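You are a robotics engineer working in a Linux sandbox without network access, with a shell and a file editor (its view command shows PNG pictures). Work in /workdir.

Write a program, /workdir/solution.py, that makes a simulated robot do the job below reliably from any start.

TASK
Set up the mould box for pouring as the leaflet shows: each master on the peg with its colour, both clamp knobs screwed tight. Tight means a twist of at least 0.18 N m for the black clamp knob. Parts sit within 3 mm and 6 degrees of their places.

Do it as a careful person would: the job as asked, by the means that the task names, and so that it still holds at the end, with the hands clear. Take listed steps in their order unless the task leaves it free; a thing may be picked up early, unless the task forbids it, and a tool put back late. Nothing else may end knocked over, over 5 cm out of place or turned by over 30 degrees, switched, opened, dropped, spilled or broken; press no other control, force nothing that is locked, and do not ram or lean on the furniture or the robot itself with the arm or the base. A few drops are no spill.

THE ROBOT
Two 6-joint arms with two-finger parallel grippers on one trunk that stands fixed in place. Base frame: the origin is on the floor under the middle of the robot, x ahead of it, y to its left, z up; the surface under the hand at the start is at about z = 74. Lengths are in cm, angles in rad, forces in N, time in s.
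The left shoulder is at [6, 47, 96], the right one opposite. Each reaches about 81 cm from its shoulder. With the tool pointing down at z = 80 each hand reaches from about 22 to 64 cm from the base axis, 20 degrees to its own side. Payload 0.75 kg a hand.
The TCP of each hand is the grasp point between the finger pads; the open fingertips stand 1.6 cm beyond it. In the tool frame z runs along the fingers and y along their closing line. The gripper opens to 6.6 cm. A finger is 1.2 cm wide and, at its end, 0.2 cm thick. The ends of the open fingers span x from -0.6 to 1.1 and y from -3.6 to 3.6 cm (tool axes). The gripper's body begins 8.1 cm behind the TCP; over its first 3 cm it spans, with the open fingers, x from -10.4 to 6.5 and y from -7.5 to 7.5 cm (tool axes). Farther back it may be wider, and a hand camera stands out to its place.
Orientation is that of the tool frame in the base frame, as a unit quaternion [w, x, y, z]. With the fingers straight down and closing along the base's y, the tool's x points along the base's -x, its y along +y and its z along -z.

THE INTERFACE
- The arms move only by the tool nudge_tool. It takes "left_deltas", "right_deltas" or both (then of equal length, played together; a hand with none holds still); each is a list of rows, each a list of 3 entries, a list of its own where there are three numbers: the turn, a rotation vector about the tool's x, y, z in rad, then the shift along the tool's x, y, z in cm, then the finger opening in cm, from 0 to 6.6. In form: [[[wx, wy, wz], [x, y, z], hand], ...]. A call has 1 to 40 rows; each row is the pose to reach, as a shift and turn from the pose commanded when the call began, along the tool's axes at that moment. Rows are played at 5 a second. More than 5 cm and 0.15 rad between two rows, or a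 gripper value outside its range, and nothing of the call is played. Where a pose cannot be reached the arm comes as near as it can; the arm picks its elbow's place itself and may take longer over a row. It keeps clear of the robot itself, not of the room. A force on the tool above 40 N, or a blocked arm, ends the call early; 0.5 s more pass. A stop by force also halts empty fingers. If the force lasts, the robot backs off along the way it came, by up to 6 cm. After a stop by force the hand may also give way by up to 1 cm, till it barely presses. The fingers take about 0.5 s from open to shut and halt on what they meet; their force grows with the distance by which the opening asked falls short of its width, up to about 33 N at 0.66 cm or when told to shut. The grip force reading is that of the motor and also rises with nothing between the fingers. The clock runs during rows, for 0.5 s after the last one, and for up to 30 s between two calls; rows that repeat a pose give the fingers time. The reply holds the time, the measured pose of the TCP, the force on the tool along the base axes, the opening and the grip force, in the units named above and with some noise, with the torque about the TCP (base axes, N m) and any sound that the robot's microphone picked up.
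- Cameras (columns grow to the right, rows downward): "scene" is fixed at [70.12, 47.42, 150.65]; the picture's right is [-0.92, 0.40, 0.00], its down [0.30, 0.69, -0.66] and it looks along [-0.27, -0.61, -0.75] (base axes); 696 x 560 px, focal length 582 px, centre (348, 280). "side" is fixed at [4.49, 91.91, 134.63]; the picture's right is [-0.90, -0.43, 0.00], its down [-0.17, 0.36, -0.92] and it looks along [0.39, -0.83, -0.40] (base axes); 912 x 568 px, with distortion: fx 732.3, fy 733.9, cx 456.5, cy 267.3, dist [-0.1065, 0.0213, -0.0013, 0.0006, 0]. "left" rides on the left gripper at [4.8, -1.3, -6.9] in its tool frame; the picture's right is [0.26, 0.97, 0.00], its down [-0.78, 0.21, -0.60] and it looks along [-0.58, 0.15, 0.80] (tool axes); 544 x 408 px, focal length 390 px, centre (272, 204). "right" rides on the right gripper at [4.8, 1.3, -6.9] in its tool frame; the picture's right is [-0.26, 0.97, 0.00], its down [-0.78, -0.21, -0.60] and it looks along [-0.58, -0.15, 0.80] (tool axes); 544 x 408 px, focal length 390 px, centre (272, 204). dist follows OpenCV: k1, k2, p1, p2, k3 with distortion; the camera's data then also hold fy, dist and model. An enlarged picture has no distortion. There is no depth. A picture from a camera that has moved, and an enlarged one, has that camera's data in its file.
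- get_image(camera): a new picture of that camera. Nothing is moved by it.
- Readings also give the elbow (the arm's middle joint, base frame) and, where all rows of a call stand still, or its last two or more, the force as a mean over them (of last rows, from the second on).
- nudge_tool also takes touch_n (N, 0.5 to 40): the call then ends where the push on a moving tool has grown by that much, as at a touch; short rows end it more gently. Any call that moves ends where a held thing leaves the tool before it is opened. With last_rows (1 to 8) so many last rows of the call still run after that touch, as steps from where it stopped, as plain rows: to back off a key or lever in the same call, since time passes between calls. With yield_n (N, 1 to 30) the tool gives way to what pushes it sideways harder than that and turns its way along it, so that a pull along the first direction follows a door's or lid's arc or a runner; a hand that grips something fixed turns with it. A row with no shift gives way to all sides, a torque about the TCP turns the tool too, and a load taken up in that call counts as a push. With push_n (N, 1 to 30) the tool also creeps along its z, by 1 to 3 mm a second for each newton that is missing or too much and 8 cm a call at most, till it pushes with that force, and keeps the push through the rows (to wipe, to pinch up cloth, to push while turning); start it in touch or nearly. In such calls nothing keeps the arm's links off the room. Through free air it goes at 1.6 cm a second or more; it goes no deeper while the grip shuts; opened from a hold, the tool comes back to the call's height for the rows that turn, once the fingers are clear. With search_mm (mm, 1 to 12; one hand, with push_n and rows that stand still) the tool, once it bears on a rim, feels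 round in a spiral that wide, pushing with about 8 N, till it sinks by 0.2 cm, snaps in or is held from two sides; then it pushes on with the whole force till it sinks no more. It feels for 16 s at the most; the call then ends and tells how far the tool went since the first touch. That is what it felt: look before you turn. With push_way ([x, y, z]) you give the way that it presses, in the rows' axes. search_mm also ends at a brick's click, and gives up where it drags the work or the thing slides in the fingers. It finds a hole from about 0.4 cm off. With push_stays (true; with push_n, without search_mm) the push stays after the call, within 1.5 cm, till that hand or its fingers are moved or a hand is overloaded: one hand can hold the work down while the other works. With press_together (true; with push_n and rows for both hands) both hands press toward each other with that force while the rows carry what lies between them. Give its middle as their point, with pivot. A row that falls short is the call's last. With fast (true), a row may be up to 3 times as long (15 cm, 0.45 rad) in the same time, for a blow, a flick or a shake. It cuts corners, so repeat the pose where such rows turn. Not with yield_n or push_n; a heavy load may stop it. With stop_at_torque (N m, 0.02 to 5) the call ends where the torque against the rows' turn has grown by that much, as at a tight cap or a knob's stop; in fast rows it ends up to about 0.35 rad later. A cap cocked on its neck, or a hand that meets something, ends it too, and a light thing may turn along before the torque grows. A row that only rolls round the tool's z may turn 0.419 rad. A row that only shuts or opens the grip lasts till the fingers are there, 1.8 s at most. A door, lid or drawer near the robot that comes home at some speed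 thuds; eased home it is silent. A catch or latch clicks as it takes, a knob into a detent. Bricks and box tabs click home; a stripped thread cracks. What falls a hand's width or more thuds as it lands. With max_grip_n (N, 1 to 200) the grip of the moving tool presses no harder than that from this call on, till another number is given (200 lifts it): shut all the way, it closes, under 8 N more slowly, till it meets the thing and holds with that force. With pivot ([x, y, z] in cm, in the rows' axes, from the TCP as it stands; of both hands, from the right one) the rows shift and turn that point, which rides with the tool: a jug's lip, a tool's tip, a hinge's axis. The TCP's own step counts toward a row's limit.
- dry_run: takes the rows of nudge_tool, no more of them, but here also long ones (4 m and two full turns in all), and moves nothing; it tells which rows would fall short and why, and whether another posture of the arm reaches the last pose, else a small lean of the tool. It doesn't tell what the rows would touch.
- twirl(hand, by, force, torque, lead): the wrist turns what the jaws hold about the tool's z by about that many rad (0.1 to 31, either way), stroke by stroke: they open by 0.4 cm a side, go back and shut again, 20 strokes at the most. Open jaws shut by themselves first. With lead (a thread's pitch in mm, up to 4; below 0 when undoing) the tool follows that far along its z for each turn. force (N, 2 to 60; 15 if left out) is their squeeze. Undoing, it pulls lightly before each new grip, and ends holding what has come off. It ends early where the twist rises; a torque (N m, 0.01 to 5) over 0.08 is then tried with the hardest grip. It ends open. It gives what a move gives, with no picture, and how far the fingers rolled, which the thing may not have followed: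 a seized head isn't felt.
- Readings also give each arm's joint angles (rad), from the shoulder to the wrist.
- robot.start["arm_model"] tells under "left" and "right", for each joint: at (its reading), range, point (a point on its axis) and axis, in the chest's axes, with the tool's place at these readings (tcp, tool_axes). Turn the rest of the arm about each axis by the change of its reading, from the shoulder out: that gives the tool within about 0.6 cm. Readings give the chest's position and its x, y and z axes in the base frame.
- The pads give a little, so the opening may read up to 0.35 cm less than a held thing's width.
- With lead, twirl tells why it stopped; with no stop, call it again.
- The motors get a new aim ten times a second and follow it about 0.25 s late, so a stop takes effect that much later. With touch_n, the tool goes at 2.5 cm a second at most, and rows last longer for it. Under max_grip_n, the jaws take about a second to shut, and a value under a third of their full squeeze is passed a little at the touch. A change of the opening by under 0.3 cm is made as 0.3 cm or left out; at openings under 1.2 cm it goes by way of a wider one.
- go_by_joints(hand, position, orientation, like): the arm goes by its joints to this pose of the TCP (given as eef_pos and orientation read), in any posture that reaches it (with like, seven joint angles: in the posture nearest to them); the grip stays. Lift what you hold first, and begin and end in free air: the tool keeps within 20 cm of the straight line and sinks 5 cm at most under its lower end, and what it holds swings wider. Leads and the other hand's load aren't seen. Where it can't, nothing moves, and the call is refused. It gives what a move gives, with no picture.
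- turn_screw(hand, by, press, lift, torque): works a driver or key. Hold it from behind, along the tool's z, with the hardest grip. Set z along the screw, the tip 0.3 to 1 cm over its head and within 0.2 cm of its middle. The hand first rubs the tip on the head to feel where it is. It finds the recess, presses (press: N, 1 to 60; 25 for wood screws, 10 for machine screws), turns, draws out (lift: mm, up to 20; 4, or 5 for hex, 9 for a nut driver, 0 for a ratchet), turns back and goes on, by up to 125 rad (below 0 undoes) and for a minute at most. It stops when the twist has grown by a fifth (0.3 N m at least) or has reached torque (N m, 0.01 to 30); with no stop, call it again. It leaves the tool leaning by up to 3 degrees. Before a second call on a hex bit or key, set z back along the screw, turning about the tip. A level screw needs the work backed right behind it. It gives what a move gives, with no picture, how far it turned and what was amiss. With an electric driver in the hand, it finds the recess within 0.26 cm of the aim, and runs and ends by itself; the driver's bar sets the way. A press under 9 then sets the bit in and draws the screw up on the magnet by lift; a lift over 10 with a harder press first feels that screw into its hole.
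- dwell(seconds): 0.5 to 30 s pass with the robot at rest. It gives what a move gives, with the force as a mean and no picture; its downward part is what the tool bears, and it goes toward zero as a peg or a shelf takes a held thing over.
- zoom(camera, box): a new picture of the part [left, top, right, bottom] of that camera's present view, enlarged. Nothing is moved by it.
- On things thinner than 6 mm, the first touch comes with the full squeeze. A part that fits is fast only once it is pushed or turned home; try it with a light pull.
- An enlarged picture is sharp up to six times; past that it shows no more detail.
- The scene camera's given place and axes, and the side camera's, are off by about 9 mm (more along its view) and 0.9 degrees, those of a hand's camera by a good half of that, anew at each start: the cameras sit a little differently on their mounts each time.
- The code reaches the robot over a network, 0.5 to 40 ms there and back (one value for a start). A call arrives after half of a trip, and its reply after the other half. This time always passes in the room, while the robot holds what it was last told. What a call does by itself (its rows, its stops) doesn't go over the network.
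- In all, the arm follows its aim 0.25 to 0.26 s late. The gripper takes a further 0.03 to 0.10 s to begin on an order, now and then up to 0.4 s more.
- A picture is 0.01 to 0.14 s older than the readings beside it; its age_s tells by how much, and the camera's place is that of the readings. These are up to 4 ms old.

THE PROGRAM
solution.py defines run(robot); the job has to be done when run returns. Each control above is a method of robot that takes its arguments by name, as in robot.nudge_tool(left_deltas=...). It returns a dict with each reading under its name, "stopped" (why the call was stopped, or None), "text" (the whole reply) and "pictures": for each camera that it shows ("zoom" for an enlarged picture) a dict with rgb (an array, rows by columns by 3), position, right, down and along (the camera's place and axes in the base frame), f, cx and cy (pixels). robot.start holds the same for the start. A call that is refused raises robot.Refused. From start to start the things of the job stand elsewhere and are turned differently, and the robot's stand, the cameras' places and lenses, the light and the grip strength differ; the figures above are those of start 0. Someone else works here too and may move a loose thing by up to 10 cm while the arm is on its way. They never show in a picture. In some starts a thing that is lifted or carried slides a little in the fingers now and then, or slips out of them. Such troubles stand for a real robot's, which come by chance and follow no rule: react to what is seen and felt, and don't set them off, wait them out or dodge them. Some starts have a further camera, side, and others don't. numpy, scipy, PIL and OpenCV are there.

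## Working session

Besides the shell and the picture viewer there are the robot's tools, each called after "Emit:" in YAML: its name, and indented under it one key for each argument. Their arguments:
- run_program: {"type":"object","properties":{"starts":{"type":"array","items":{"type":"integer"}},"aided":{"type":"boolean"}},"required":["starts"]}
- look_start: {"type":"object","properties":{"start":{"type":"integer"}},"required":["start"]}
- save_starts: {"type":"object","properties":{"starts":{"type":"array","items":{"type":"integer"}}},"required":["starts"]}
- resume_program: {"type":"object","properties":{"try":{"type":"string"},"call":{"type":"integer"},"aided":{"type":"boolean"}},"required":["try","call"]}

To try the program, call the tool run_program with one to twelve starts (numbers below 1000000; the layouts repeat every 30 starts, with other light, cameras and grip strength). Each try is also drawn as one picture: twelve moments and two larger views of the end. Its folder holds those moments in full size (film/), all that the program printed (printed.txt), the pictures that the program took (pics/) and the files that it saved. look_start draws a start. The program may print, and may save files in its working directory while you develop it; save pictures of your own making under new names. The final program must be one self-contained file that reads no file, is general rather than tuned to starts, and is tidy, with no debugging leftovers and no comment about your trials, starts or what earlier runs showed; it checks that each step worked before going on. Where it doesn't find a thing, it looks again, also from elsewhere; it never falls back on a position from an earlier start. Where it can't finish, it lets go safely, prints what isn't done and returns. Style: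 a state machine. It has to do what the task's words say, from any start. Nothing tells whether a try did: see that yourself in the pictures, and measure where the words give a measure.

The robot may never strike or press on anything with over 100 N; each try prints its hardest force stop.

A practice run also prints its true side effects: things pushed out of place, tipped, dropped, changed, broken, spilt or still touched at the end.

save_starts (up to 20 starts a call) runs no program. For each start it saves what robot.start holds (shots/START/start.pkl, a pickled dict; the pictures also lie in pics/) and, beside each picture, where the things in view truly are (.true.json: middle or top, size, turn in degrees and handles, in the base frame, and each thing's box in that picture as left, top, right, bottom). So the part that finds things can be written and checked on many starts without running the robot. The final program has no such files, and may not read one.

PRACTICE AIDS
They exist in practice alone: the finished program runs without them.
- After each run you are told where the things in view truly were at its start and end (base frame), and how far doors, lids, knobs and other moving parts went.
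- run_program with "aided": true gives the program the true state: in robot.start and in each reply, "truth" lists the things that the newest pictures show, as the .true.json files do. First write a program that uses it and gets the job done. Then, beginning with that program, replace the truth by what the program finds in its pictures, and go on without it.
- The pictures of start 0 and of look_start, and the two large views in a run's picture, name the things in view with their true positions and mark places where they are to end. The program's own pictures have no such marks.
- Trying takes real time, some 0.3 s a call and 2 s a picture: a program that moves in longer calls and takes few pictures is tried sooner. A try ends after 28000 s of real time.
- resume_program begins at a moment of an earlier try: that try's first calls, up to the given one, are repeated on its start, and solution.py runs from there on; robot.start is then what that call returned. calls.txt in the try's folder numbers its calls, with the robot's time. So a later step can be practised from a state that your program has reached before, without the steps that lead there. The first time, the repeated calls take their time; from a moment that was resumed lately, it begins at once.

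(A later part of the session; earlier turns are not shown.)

```bash
cd /workdir; grep "== survey" runs/034_start65/log.txt | sed -n '2p;14p'; tail -30 runs/034_start65/log.txt | grep "== survey"|tail -1;  W=150 ./l 034_start68 100 146 | grep -E "FOUND|see|grasp"; ./v 034_start68 3 330 22 23 24; cp pics/a.png pics/b.png; f=$(grep "== survey" runs/034_start65/log.txt | awk '$1>1380' | head -1 | awk '{print substr($NF,2)}'); g=$(grep "== survey" runs/034_start65/log.txt | sed -n 3p | awk '{print substr($NF,2)}'); ./v 034_start65 3 330 $g $f $((f+2)); python3 -c "
import cv2,numpy as np; cv2.imwrite('pics/a.png',np.vstack([cv2.imread('pics/b.png'),cv2.imread('pics/a.png')]))"
```

```text
 165.6 == survey call 86 cpu 32 v21
 314.0 == survey call 148 cpu 75 v50
1903.0 == survey call 1333 cpu 309 v434
 105.7 FOUND grey master [48.47 16.24 74.66 -0.13 0.16 0.] true (([-0.48, -0.45, -0.31]), [2.4, 2.4, 3.5])
 105.7 FOUND yellow master [48.7 22.68 74.09 0.6 -0.36 -0.] true (([-0.69, -0.66, 0.36]), [2.3, 2.3, 3.6])
 105.7 FOUND red master [48.45 28.67 74.51 -0.26 0.17 0.] true (([-0.45, -0.48, -0.1]), [2.3, 2.3, 3.6])
 105.7 FOUND short wall [66.76 23.98 74.3 -1. -1.04 90.5] true (([-11.2 , 3.52, 0.1]), [6.5, 0.5, 5.2])
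 105.7 FOUND short wall [56.11 28.1 74.26 -0.74 -0.94 90.6] true (([-0.56, -0.59, 0.14]), [6.5, 0.5, 5.2])
 110.8 FOUND long wall [66.63 26.12 74.35 -1.32 -1.1 90.41] true (([-0.56, -0.63, 0.05]), [10.9, 0.5, 5.2])
 110.8 FOUND long wall [61.62 26.1 74.32 -1.27 -1.1 90.34] true (([-0.55, -0.61, 0.08]), [10.9, 0.5, 5.2])
 118.1 see grey master 0.923 65 [-0.05 0.12 -0.07 0.2 0.04 -0.]
 119.6 see grey master 0.227 75 [-2.13 1.6 -0.01 -0.01 0. 0.]
 123.7 FOUND grey master [53.02 20.18 74.59 0.09 0.06 -0.] true (([-0.42, -0.57, -0.24]), [2.4, 2.4, 3.5])
 128.2 see grey master 0.871 62 [0.03 -0.22 0.06 -0.14 0.13 0.]
 129.9 see grey master 0.402 102 [0.08 -0. -0.02 0.1 0.33 -0.]
 134.6 FOUND grey master [53.02 20.1 74.56 0.35 0.14 0.] true (([-0.42, -0.49, -0.21]), [2.4, 2.4, 3.5])
 139.6 see grey master 0.934 61 [0.15 0.04 -0.14 0.29 0.04 -0.]
 141.1 see grey master 0.792 106 [0.11 0.06 0.26 0.27 -0.41 0.]
```

View /workdir/pics/a.png

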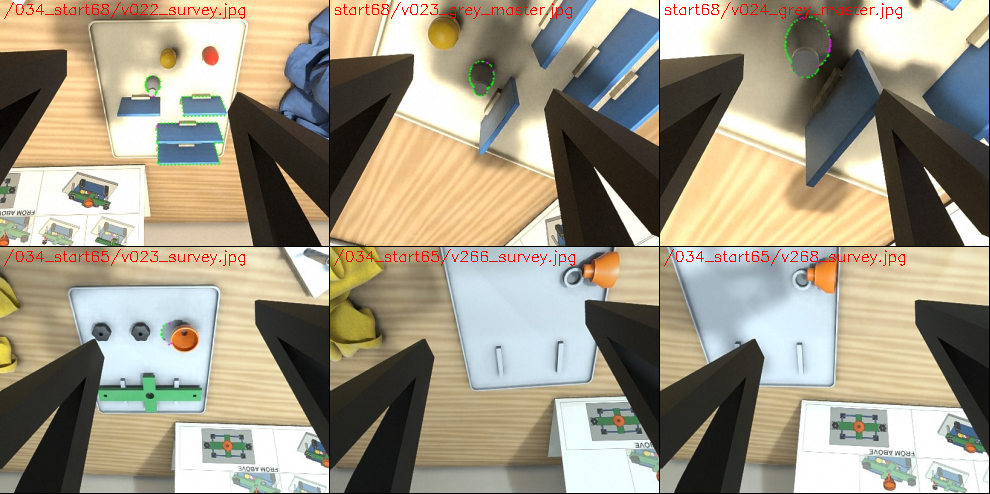

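```bash
cd /workdir; wc -l dev/p*.py dev/d_debug.py; cat dev/mk.sh; cat dev/p0_head.py dev/p1_solid.py
```

```text
   93 dev/p0_head.py
   81 dev/p1_solid.py
   16 dev/p2_fingers.py
   78 dev/p2_shapes.py
  261 dev/p3_vision.py
  339 dev/p4_arm.py
   36 dev/p4_chain.py
   81 dev/p5_grasp.py
   59 dev/p5b_find.py
  336 dev/p6_job.py
  427 dev/p7_states.py
   13 dev/plot.py
   62 dev/d_debug.py
 1882 total
#!/bin/bash
# mk.sh [RUN CALL [STATE]] ; EXTRA=file
cd /workdir/dev; cat p0_head.py p1_solid.py p2_shapes.py p3_vision.py p4_arm.py p5_grasp.py p5b_find.py p6_job.py p7_states.py d_debug.py $EXTRA > ../solution.py
if [ -n "$1" ]; then echo "RESUME = '$(ls /workdir/runs/$1*/s$(printf %04d $2).pkl)', ${3:-None}" >> ../solution.py; fi
python3 -m py_compile ../solution.py
"""Sets up the mould box: masters, long walls, short walls, clamp cross, knobs, pouring cup.

Lengths are in cm, angles in rad, forces in N. Poses are 4 x 4 matrices in the robot's base frame.
"""
import collections
import contextlib
import copy
import functools
import itertools

import cv2
import numpy as np
from scipy.optimize import least_squares
from scipy.spatial import ConvexHull
from scipy.spatial.transform import Rotation

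DEG = np.pi / 180
UP = np.array([0.0, 0.0, 1.0])


# ---------------------------------------------------------------- poses

def turn(vector):
    return cv2.Rodrigues(np.asarray(vector, float))[0]


def rotvec(R):
    return Rotation.from_matrix(R).as_rotvec()


def pose(p=(0, 0, 0), R=None):
    T = np.eye(4)
    T[:3, 3] = p
    if R is not None:
        T[:3, :3] = R
    return T


def flat(x, y, z, yaw=0.0):
    return pose((x, y, z), turn(yaw * UP))


def inverse(T):
    return pose(-T[:3, :3].T @ T[:3, 3], T[:3, :3].T)


def apply(T, X):
    return np.asarray(X, float) @ T[:3, :3].T + T[:3, 3]


def shifted(T, d):
    return pose(T[:3, 3] + d, T[:3, :3])


def offset(A, B):
    """Shift and turn, in base axes, that take pose B to pose A."""
    return np.r_[A[:3, 3] - B[:3, 3], rotvec(A[:3, :3] @ B[:3, :3].T)]


def moved(T, d):
    return pose(T[:3, 3] + d[:3], turn(d[3:]) @ T[:3, :3])


def yaw_of(T):
    return np.arctan2(T[1, 0], T[0, 0])


def level(T, z):
    return flat(T[0, 3], T[1, 3], z, yaw_of(T))


def pivoted(T, point, vector):
    """The pose, turned by a rotation vector about a point."""
    return pose(point, turn(vector)) @ shifted(T, -np.asarray(point))


def upright(T, point):
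    """The pose, set upright about a point of its own if it leans only a little."""
    return pivoted(T, apply(T, point), np.cross(T[:3, 2], UP)) if T[2, 2] > np.cos(10 * DEG) else T


def wrap(angle, period=2 * np.pi):
    return (angle + period / 2) % period - period / 2


def norm(v):
    return float(np.linalg.norm(v))


def unit(v):
    return np.asarray(v, float) / (np.linalg.norm(v, axis=-1, keepdims=True) + 1e-12)


# ---------------------------------------------------------------- shapes

# Each material is told from its surroundings by one of two mixes of log R, G, B that rise by about 1 on it.
# Where two materials meet, the one listed first gives the contrast.
CONTRAST = {
    'red': [(1.2, -1.2, 0.0)],
    'blue': [(-1.6, 0.0, 1.6)],
    'green': [(-1.6, 3.2, -1.6)],
    'orange': [(1.1, -0.3, -0.8)],
    'yellow': [(0.0, 1.3, -1.3)],
    'black': [(-0.5, -0.5, -0.5)],
    'finger': [(-0.4, -0.4, -0.4)],
    'grey': [(-1.4, -0.6, 0.2), (-5.5, 0.0, 5.5)],
    'plate': [(-3.2, 0.0, 3.2)],
    'steel': [(0.0, 0.0, 0.0)],
}
MATERIALS = list(CONTRAST)
MIX = np.array([(mixes[0], mixes[-1]) for mixes in CONTRAST.values()], np.float32).transpose(0, 2, 1)
NOTHING = len(MATERIALS)


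class Solid:
    """A convex piece of one material. Its outline counts with the given weight."""

    def __init__(self, material, points, weight=1.0):
        self.material = MATERIALS.index(material)
        self.weight = weight
        self.points = np.asarray(points, float)
        hull = ConvexHull(self.points)
        faces = hull.equations
        i, j = np.nonzero(np.arange(len(faces))[:, None] < hull.neighbors)
        k = hull.neighbors[i, j]
        sharp = (faces[i, :3] * faces[k, :3]).sum(1) < 1 - 1e-8
        i, j, k = i[sharp], j[sharp], k[sharp]
        self.ends = self.points[hull.simplices[i, (j + 1) % 3]], self.points[hull.simplices[i, (j + 2) % 3]]
        self.sides = faces[i], faces[k]
        self.planes = np.unique(faces.round(5), axis=0)
        self.low, self.high = self.points.min(0), self.points.max(0)

    def moved(self, T, weight):
        return Solid(MATERIALS[self.material], apply(T, self.points), self.weight * weight)

    def height(self, points):
        """How far all these points lie outside one and the same face."""
        return (points @ self.planes[:, :3].T + self.planes[:, 3]).min(0).max()

    def distance(self, origin, rays):
        """How far along each ray the solid begins; infinite where the ray misses it."""
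        height = self.planes[:, :3] @ origin + self.planes[:, 3]
        slope = rays @ self.planes[:, :3].T
        t = -height / np.where(np.abs(slope) < 1e-12, 1e-12, slope)
        enter = np.where(slope < 0, t, 0).max(1)
        leave = np.where(slope >= 0, t, np.inf).min(1)
        return np.where(enter < leave, enter, np.inf)


def clearance(bodies, others):
    """A lower bound of the distance between two lists of (solids, pose); below zero where they may overlap."""
    least = 3.0
    for solids, A in bodies:
        for obstacles, B in others:
            T = inverse(B) @ A
            for a in solids:
                points = apply(T, a.points)
                low, high = points.min(0), points.max(0)
                for b in obstacles:
                    gap = max((low - b.high).max(), (b.low - high).max())
                    if gap < least:
                        least = min(least, max(gap, b.height(points), a.height(apply(inverse(T), b.points))))
    return least


def block(material, xs, ys, zs, weight=1.0):
    return Solid(material, [(x, y, z) for x in xs for y in ys for z in zs], weight)


def lathe(material, profile, x=0.0, y=0.0, weight=1.0, facets=32):
    angles = np.arange(facets) * 2 * np.pi / facets
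    return Solid(material, [(x + r * np.cos(a), y + r * np.sin(a), z) for r, z in profile for a in angles], weight)
```

```bash
cd /workdir; cat dev/p2_shapes.py dev/p3_vision.py
```

```text
def turned(material, profile, **options):
    """A body of revolution that need not be convex, as a stack of frustums."""
    return [lathe(material, pair, **options) for pair in zip(profile, profile[1:])]


@functools.lru_cache(maxsize=None)
def finger_solids(opening):
    """Both fingers in the tool frame."""
    tip = np.array([(-0.065, 0, 1.6), (0.925, 0, 1.6), (-0.065, 0.177, 1.6), (0.925, 0.177, 1.6)])
    foot = np.array([(-2.3, 0.62, -4.5), (2.62, 0.62, -4.5), (-2.01, 2.5, -4.5), (2.1, 2.904, -4.5)])
    waist = 0.85 * tip + 0.15 * foot
    root = [(x, y, z) for x, z in ((-1.8, -3.3), (2.1, -3.3), (-2.7, -6.5), (3.1, -4.6), (3.1, -6.5)) for y in (0.85, 2.9)]
    return [Solid('finger', [(x, side * (y + opening / 2), z) for x, y, z in points], weight)
            for side in (-1, 1) for points, weight in (([*tip, *waist], 1.0), ([*waist, *foot], 1.0), (root, 0.0))]


HAND_BODY = [block('finger', (-3.2, 6.0), (-7.5, 7.5), (-15, -8.1)), block('finger', (-10.6, -3.2), (-2.6, 2.6), (-15, -8.1)),
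             block('finger', (3.8, 6.5), (-2.4, 2.4), (-9, -6.2))]


def nominal_mount(side):
    """The hand camera's pose in the tool frame, as built."""
    s = 1 if side == 'left' else -1
    axes = np.array([[0.2563 * s, -0.7757, -0.5767], [0.9666, 0.2057 * s, 0.1529 * s], [0, -0.5966, 0.8025]])
    return pose((4.8, -1.29 * s, -6.95), Rotation.from_matrix(axes).as_matrix())


# The base's frame: origin in the middle of the plate's top, x from the grey peg to the yellow one.
TABLE, TRAY, PLATE = 74.0, 74.4, 75.4
PEG_X, PEG_TOP, POST_TOP, WALL_TOP = 3.42, 0.92, 4.44, 5.2
ROD_X, ROD_TOP, CROSS_TOP = 8.45, 7.4, 6.0
LONG_SLOT, SHORT_SLOT = 3.83, 6.045


def base_solids():
    solids = [block('plate', (-10.32, 10.32), (-6.6, 6.6), (-0.02, 0), 0.3),
              lathe('red', [(1.44, 0), (1.44, 0.05)]), lathe('yellow', [(1.44, 0), (1.44, 0.05)], PEG_X),
              lathe('grey', [(1.44, 0), (1.44, 0.05)], -PEG_X, weight=0)]
    post = [((4.975, 5.726), (2.762, 3.504)), ((4.975, 6.82), (4.156, 4.604)),
            ((6.364, 6.82), (2.762, 4.604)), ((5.567, 6.82), (3.35, 4.604))]
    for sx in (-1, 1):
        for sy in (-1, 1):
            solids += [block('black', np.multiply(xs, sx), np.multiply(ys, sy), (0, POST_TOP)) for xs, ys in post]
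        solids += [lathe('steel', [(0.5, 0), (0.5, WALL_TOP)], sx * ROD_X, weight=0, facets=12),
                   lathe('steel', [(0.3, WALL_TOP), (0.3, ROD_TOP)], sx * ROD_X, weight=0, facets=12)]
    return solids + [lathe('steel', [(0.4, 0), (0.4, PEG_TOP)], x, weight=0, facets=12) for x in (-PEG_X, 0, PEG_X)]


def knob_solids():
    """A brass hub under a grip that is round below and has six lobes on top."""
    rings = [(0.6, 1.366, 1.415), (1.525, 1.278, 1.46), (1.6, 1.214, 1.396)]
    lobe = [(-0.4, 0.06), (-0.22, 0.61), (-0.08, 1), (0.08, 1), (0.22, 0.61), (0.4, 0.06)]
    solids = [lathe('black', [(valley, z) for z, valley, _ in rings])]
    for k in range(3):
        points = [(valley + share * (tip - valley), a + n * np.pi / 3, z)
                  for z, valley, tip in rings for n in (k, k + 3) for a, share in lobe]
        solids.append(Solid('black', [(r * np.cos(a), r * np.sin(a), z) for r, a, z in points]))
    return solids + [lathe('steel', [(0.68, 0), (0.68, 0.6)], weight=0, facets=12)]


# A part's frame: origin in the middle of its underside, z up, x along its length.
SHAPES = {
    'base': base_solids(),
    'grey master': turned('grey', [(1.16, 0), (1.186, 0.7), (1.113, 1.4), (0.894, 2.0), (0.623, 2.5), (0.443, 2.775),
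                                   (0.596, 2.975), (0.596, 3.5)]),
    'red master': [lathe('red', [(1.145, 0), (1.137, 0.9), (1.079, 1.5), (0.928, 2.1), (0.75, 2.6), (0.537, 3.0),
                                 (0.348, 3.3), (0.08, 3.58)])],
    'yellow master': [lathe('yellow', [(0.91, 0), (0.91, 0.55)]),
                      lathe('yellow', [(0.91, 0.5), (1.121, 0.751), (1.121, 2.59), (0.988, 3.0), (0.72, 3.3), (0.3, 3.5)])],
    'long wall': [block('blue', (-5.45, 5.45), (-0.25, 0.25), (0, WALL_TOP))],
    'short wall': [block('blue', (-3.24, 3.24), (-0.25, 0.25), (0, WALL_TOP))],
    'cross': [block('green', (-9.72, 9.72), (-1.4, 1.4), (0, 0.78)), block('green', (-1.09, 1.09), (-4.41, 4.41), (0, 0.78))],
    'knob': knob_solids(),
    'cup': [lathe('orange', [(0.75, 0), (0.75, 1.17)]), lathe('orange', [(1.34, 1.17), (1.34, 1.49)]),
            lathe('orange', [(1.34, 1.49), (2.097, 2.645), (2.097, 3.6)])],
}


# ---------------------------------------------------------------- pictures

WIDE = (20, 10, 5, 3, 3)


class View:
    """A picture with its camera's pose, and the bodies that ride in front of that camera."""

    def __init__(self, picture, T, fixed):
        self.rgb = np.asarray(picture['rgb'], np.float32)
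        self.size = np.array(self.rgb.shape[1::-1])
        self.f = float(picture['f'])
        self.centre = np.array([picture['cx'], picture['cy']]) - 0.5
        self.T, self.fixed = T, fixed

    def project(self, X):
        """Pixels and depths of points."""
        P = (np.atleast_2d(X) - self.T[:3, 3]) @ self.T[:3, :3]
        return self.centre + self.f * P[:, :2] / np.maximum(P[:, 2:], 1e-3), P[:, 2]

    def rays(self, pixels):
        d = (np.atleast_2d(pixels) - self.centre) / self.f
        return np.c_[d, np.ones(len(d))] @ self.T[:3, :3].T

    def on_level(self, pixels, z):
        rays = self.rays(pixels)
        return self.T[:3, 3] + rays * ((z - self.T[2, 3]) / rays[:, 2:])

    def holds(self, pixels, margin=0):
        return ((pixels >= margin) & (pixels <= self.size - 1 - margin)).all(-1)

    def cast(self, pixels, bodies):
        """Depth and material of the nearest solid at these pixels."""
        rays = self.rays(pixels)
        depth = np.full(len(rays), np.inf)
        material = np.full(len(rays), NOTHING)
        for solids, T in bodies:
            origin, local = apply(inverse(T), self.T[:3, 3]), rays @ T[:3, :3]
            for solid in solids:
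                corners, z = self.project(apply(T, solid.points))
                near = np.nonzero(((pixels >= corners.min(0)) & (pixels <= corners.max(0))).all(1) | (z.min() < 0.1))[0]
                if len(near):
                    t = solid.distance(origin, local[near])
                    first = t < depth[near]
                    depth[near[first]], material[near[first]] = t[first], solid.material
        return depth, material

    def hidden(self):
        """Mask of the pixels that the hands cover."""
        coarse = np.mgrid[0:self.size[1]:4, 0:self.size[0]:4][::-1].transpose(1, 2, 0)
        covered = self.cast(coarse.reshape(-1, 2) + 1.5, self.fixed)[1].reshape(coarse.shape[:2]) != NOTHING
        return cv2.resize(cv2.dilate(covered.astype(np.uint8), np.ones((3, 3))), tuple(self.size)) > 0

    def logs(self):
        """The smoothed picture in log R, G, B, undefined behind the hands."""
        return np.where(self.hidden[..., None], np.float32('nan'), np.log(cv2.GaussianBlur(self.rgb, (0, 0), 1.2) + 12))

    def coloured(self, material):
        """Mask of the pixels that have a material's colour."""
        red, yellow = self.logs[..., 0] - self.logs[..., 1], self.logs[..., 1] - self.logs[..., 2]
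        if material in ('grey', 'black'):
            light = np.nan_to_num(self.logs.mean(2))
            dark = cv2.morphologyEx(light, cv2.MORPH_CLOSE, np.ones((int(self.f / 6),) * 2)) - light
            return (np.abs(red) < 0.16) & (np.abs(yellow) < 0.2) & (dark > 0.25)
        return {'red': (red > 0.5) & (yellow < 0.42), 'orange': (red > 0.4) & (yellow > 0.42),
                'yellow': (red < 0.35) & (yellow > 0.5), 'green': (red < -0.2) & (yellow > 0.08),
                'blue': (red < -0.12) & (yellow < -0.12)}[material]

    def sample(self, pixels):
        pixels = pixels.astype(np.float32)
        return cv2.remap(self.rgb, pixels[..., 0], pixels[..., 1], cv2.INTER_LINEAR, borderMode=cv2.BORDER_REPLICATE)


class Outline:
    """Points on the visible outline of a body in one view, each with the contrast expected across it."""

    def __init__(self, view, solids, T, others=(), spacing=4.0, margin=4):
        self.view = view
        eye = apply(inverse(T), view.T[:3, 3])
        rows = [np.zeros((0, 11))]
        for solid in solids:
            if solid.weight > 0:
                rows.append(self.rim(solid, T, eye, spacing))
        rows = np.vstack(rows)
        X = apply(T, rows[:, :3])
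        pixel, depth = view.project(X)
        along = unit(view.project(X + 0.01 * rows[:, 3:6] @ T[:3, :3].T)[0] - pixel)
        normal = along[:, ::-1] * [1, -1]
        outward = view.project(X + 0.01 * rows[:, 6:9] @ T[:3, :3].T)[0] - pixel
        normal *= np.sign((normal * outward).sum(1))[:, None]
        keep = view.holds(pixel, margin) & (depth > 1)
        rows, pixel, normal, depth = rows[keep], pixel[keep], normal[keep], depth[keep]
        scene = [(solids, T), *others, *view.fixed]
        probes = np.vstack([pixel - 0.3 * normal, pixel - 2.5 * normal, pixel + 0.7 * normal, pixel + 3 * normal])
        far, seen = (a.reshape(4, -1) for a in view.cast(probes, scene))
        own = rows[:, 9].astype(int)
        keep = (seen[0] == own) & (seen[1] == own) & (seen[2] != own) & (seen[3] == seen[2]) & (far[2] > depth - 0.25)
        keep &= seen[2] != MATERIALS.index('finger')
        keep &= (seen[2] != MATERIALS.index('steel')) | (own < MATERIALS.index('black'))
        self.points, self.weight = rows[keep, :3], rows[keep, 10]
        self.pixel, self.normal = pixel[keep], normal[keep]
        own, beyond = own[keep], seen[2][keep]
        self.mix = np.where((own < beyond)[:, None, None], MIX[own], -MIX[np.minimum(beyond, NOTHING - 1)])

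    def rim(self, solid, T, eye, spacing):
        """Evenly spread points of a solid's silhouette: place, tangent, outward way, material, weight."""
        first, second = solid.sides
        edge = (first[:, :3] @ eye + first[:, 3] > 0) != (second[:, :3] @ eye + second[:, 3] > 0)
        a, b = solid.ends[0][edge], solid.ends[1][edge]
        ends = [self.view.project(apply(T, e))[0] for e in (a, b)]
        length = np.minimum(np.linalg.norm(ends[0] - ends[1], axis=1), 1500) + 1e-6
        total = np.cumsum(length)
        at = np.arange(spacing / 2, length.sum(), spacing)
        i = np.searchsorted(total, at)
        share = ((total[i] - at) / length[i])[:, None]
        outward = unit(first[edge, :3] + second[edge, :3])
        return np.c_[a[i] * share + b[i] * (1 - share), unit(b - a)[i], outward[i],
                     np.full(len(i), solid.material), np.full(len(i), solid.weight)]

    def search(self, reach):
        """Finds, across the outline, the edges in the picture that have the expected contrast."""
        steps = np.arange(-reach - 4, reach + 5)
        line = self.pixel[:, None] + steps[None, :, None] * self.normal[:, None]
        side = (self.normal[:, ::-1] * [1, -1])[:, None]
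        colour = sum(self.view.sample(line + k * side) for k in (-1, 0, 1)) / 3
        smooth = (colour[:, :-2] + 2 * colour[:, 1:-1] + colour[:, 2:]) / 4
        slope = np.linalg.norm(smooth[:, 2:] - smooth[:, :-2], axis=2)
        slope /= 2 + 0.12 * np.minimum(smooth[:, 1:-1].mean(2), 100)
        tone = np.log(colour + 12) @ self.mix
        drop = (tone[:, 1:-7] + tone[:, 2:-6] - tone[:, 6:-2] - tone[:, 7:-1]).max(2) / 2
        before, here, after = slope[:, 1:-3], slope[:, 2:-2], slope[:, 3:-1]
        peak = (here > before) & (here >= after) & self.view.holds(line[:, 4:-4], 2)
        self.strength = np.clip((drop - 0.15) / 0.6, 0, 1) * np.minimum(here, 1) * peak
        self.edges = steps[4:-4] + 0.5 * (before - after) / np.minimum(before - 2 * here + after, -1e-6) * peak

    def follow(self, T):
        """For the body at T: how far each point has moved outward, and the slope of that by the pose."""
        X = apply(T, self.points)
        pixel, depth = self.view.project(X)
        aside = (self.normal * (pixel - self.view.centre)).sum(1)
        slope = (np.c_[self.view.f * self.normal, -aside] / depth[:, None]) @ self.view.T[:3, :3].T
        return ((pixel - self.pixel) * self.normal).sum(1), np.c_[slope, np.cross(X - T[:3, 3], slope)]

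    def match(self, T, scale):
        """For the body at T: the gap to the likeliest edge, how much it counts, and its slope by the pose."""
        shift, slope = self.follow(T)
        gaps = self.edges - shift[:, None]
        merit = self.strength / (1 + (gaps / scale) ** 2) ** 2
        best = np.arange(len(gaps)), merit.argmax(1)
        return gaps[best], merit[best], slope


class Fit:
    """Pose of a body that best explains its outline in a view, given a guess and that guess's spread."""

    def __init__(self, view, solids, guess, spread, others=(), reaches=WIDE, start=None):
        prior = np.diag(1 / np.square(spread)) if np.ndim(spread) == 1 else np.linalg.inv(spread)
        self.view, self.T = view, guess if start is None else start
        self.information, self.support, self.count = prior, 0.0, 0
        for reach in reaches:
            outline = Outline(view, solids, self.T, others)
            if not len(outline.points):
                return
            outline.search(reach)
            for scale in np.geomspace(reach * 0.8, max(reach / 4, 1.2), 7):
                gap, merit, slope = outline.match(self.T, scale)
                weighted = slope.T * merit * outline.weight / scale ** 2
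                self.information = weighted @ slope + prior
                self.T = moved(self.T, np.linalg.solve(self.information, weighted @ gap - prior @ offset(self.T, guess)))
        self.points, self.hits = outline.points, (np.abs(gap) < 1.5) & (merit > 0.08)
        self.count, self.support = len(gap), float(self.hits @ outline.weight / outline.weight.sum())


def best_of(fits):
    return max(fits, key=lambda fit: fit.support, default=None)


def discount(view, T, information):
    """The factor by which a view's information on a pose shrinks because the view may be a little off as a whole."""
    ray = T[:3, 3] - view.T[:3, 3]
    noise = np.diag(np.square([0.03, 0.03, 0.03, 0.005, 0.005, 0.005]))
    noise[:3, :3] += 0.015 ** 2 * np.outer(ray, ray)
    return np.linalg.inv(np.eye(6) + information @ noise)


def fuse(fits, guess, spread):
    """The pose that agrees best with fits in several views, all made from this guess and spread."""
    prior = np.linalg.inv(spread)
    information, pull = prior.copy(), np.zeros(6)
    for fit in fits:
        factor = discount(fit.view, fit.T, fit.information - prior)
        information += factor @ (fit.information - prior)
        pull += factor @ fit.information @ offset(fit.T, guess)
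    return moved(guess, np.linalg.solve(information, pull))


def promise(view, solids, T, others):
    """The information on a body's pose that a view can be expected to give."""
    slope = Outline(view, solids, T, others).follow(T)[1] / 4
    return discount(view, T, slope.T @ slope) @ slope.T @ slope


def sweep(view, solids, guess, radius, yaws=(0.0,), count=3, least=-1.0):
    """The best few poses on a level grid round the guess, by the contrast along the outline."""
    bare = copy.copy(view)
    bare.fixed = []
    pixel_size = max(view.project(guess[:3, 3])[1][0], 5) / view.f
    step = max(4 * pixel_size, radius / 25)
    gap = step / pixel_size
    axis = np.arange(-int(radius / step) - 1, int(radius / step) + 2) * step
    grid = np.array([(x, y, 0) for x in axis for y in axis if np.hypot(x, y) <= radius + step])
    found = []
    for yaw in yaws:
        T = moved(guess, np.array([0, 0, 0, 0, 0, yaw]))
        outline = Outline(bare, solids, T, margin=-2000)
        pick = np.arange(0, len(outline.points), len(outline.points) // 150 + 1)
        if len(pick) < 8:
            continue
        X = apply(T, outline.points[pick])[None] + grid[:, None]
        pixels = view.project(X.reshape(-1, 3))[0].reshape(len(grid), -1, 2)
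        inner, outer = (cv2.remap(view.logs, (pixels + k * outline.normal[pick]).astype(np.float32), None, cv2.INTER_NEAREST,
                                  borderValue=(np.nan,) * 3) for k in (-gap, gap))
        drop = np.clip(np.einsum('gpc,pcm->gpm', inner - outer, outline.mix[pick]).max(2) / 0.7, -0.5, 1)
        score = np.nan_to_num(drop, nan=0.15) @ outline.weight[pick] / outline.weight[pick].sum()
        found += [(score[i], yaw, grid[i], shifted(T, grid[i])) for i in np.argsort(-score)[:60]]
    best = []
    for entry in sorted(found, key=lambda e: -e[0]):
        if len(best) < count and entry[0] > least and all(norm(entry[2] - b[2]) > 3 * step or abs(entry[1] - b[1]) > 0.3 for b in best):
            best.append(entry)
    return [entry[3] for entry in best]


def seeds(view, material, spacing, known):
    """Points over the table where the picture shows a material's colour that the known bodies don't explain."""
    room = cv2.distanceTransform(view.coloured(material).astype(np.uint8), cv2.DIST_L2, 3)
    same = [MATERIALS.index(m) for m in (('grey', 'black', 'steel', 'finger') if material in ('grey', 'black') else (material,))]
    while room.max() > 1.9:
        pixel = np.array(np.unravel_index(room.argmax(), room.shape)[::-1], float)
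        point = view.on_level(pixel, TABLE + 1.8)[0]
        distance = view.project(point)[1][0]
        scale = view.f / np.clip(distance, 10, 80)
        thick = room.max() > scale * (0.15 if spacing > 3 else 0.35)
        fresh = view.cast(pixel[None], known)[1][0] not in same
        cv2.circle(room, (int(pixel[0]), int(pixel[1])), int(scale * (spacing if fresh else 1)), 0, -1)
        if thick and fresh and 5 < distance < 70 and 18.5 < point[0] < 71 and abs(point[1]) < 70:
            yield point


def filling(view, solids, T, others):
    """Which share of a body is in plain view, and which share of that has the body's colour."""
    corners = view.project(apply(T, np.vstack([s.points for s in solids])))[0]
    pixels = np.stack(np.meshgrid(*np.linspace(corners.min(0), corners.max(0), 24).T), -1).reshape(-1, 2)
    depth = view.cast(pixels, [(solids, T)])[0]
    plain = np.isfinite(depth) & view.holds(pixels) & (view.cast(pixels, [*others, *view.fixed])[0] > depth)
    x, y = pixels[plain].round().astype(int).T
    coloured = view.coloured(MATERIALS[solids[0].material])[y, x]
    return plain.sum() / np.isfinite(depth).sum(), coloured.sum() / max(len(x), 1)
```

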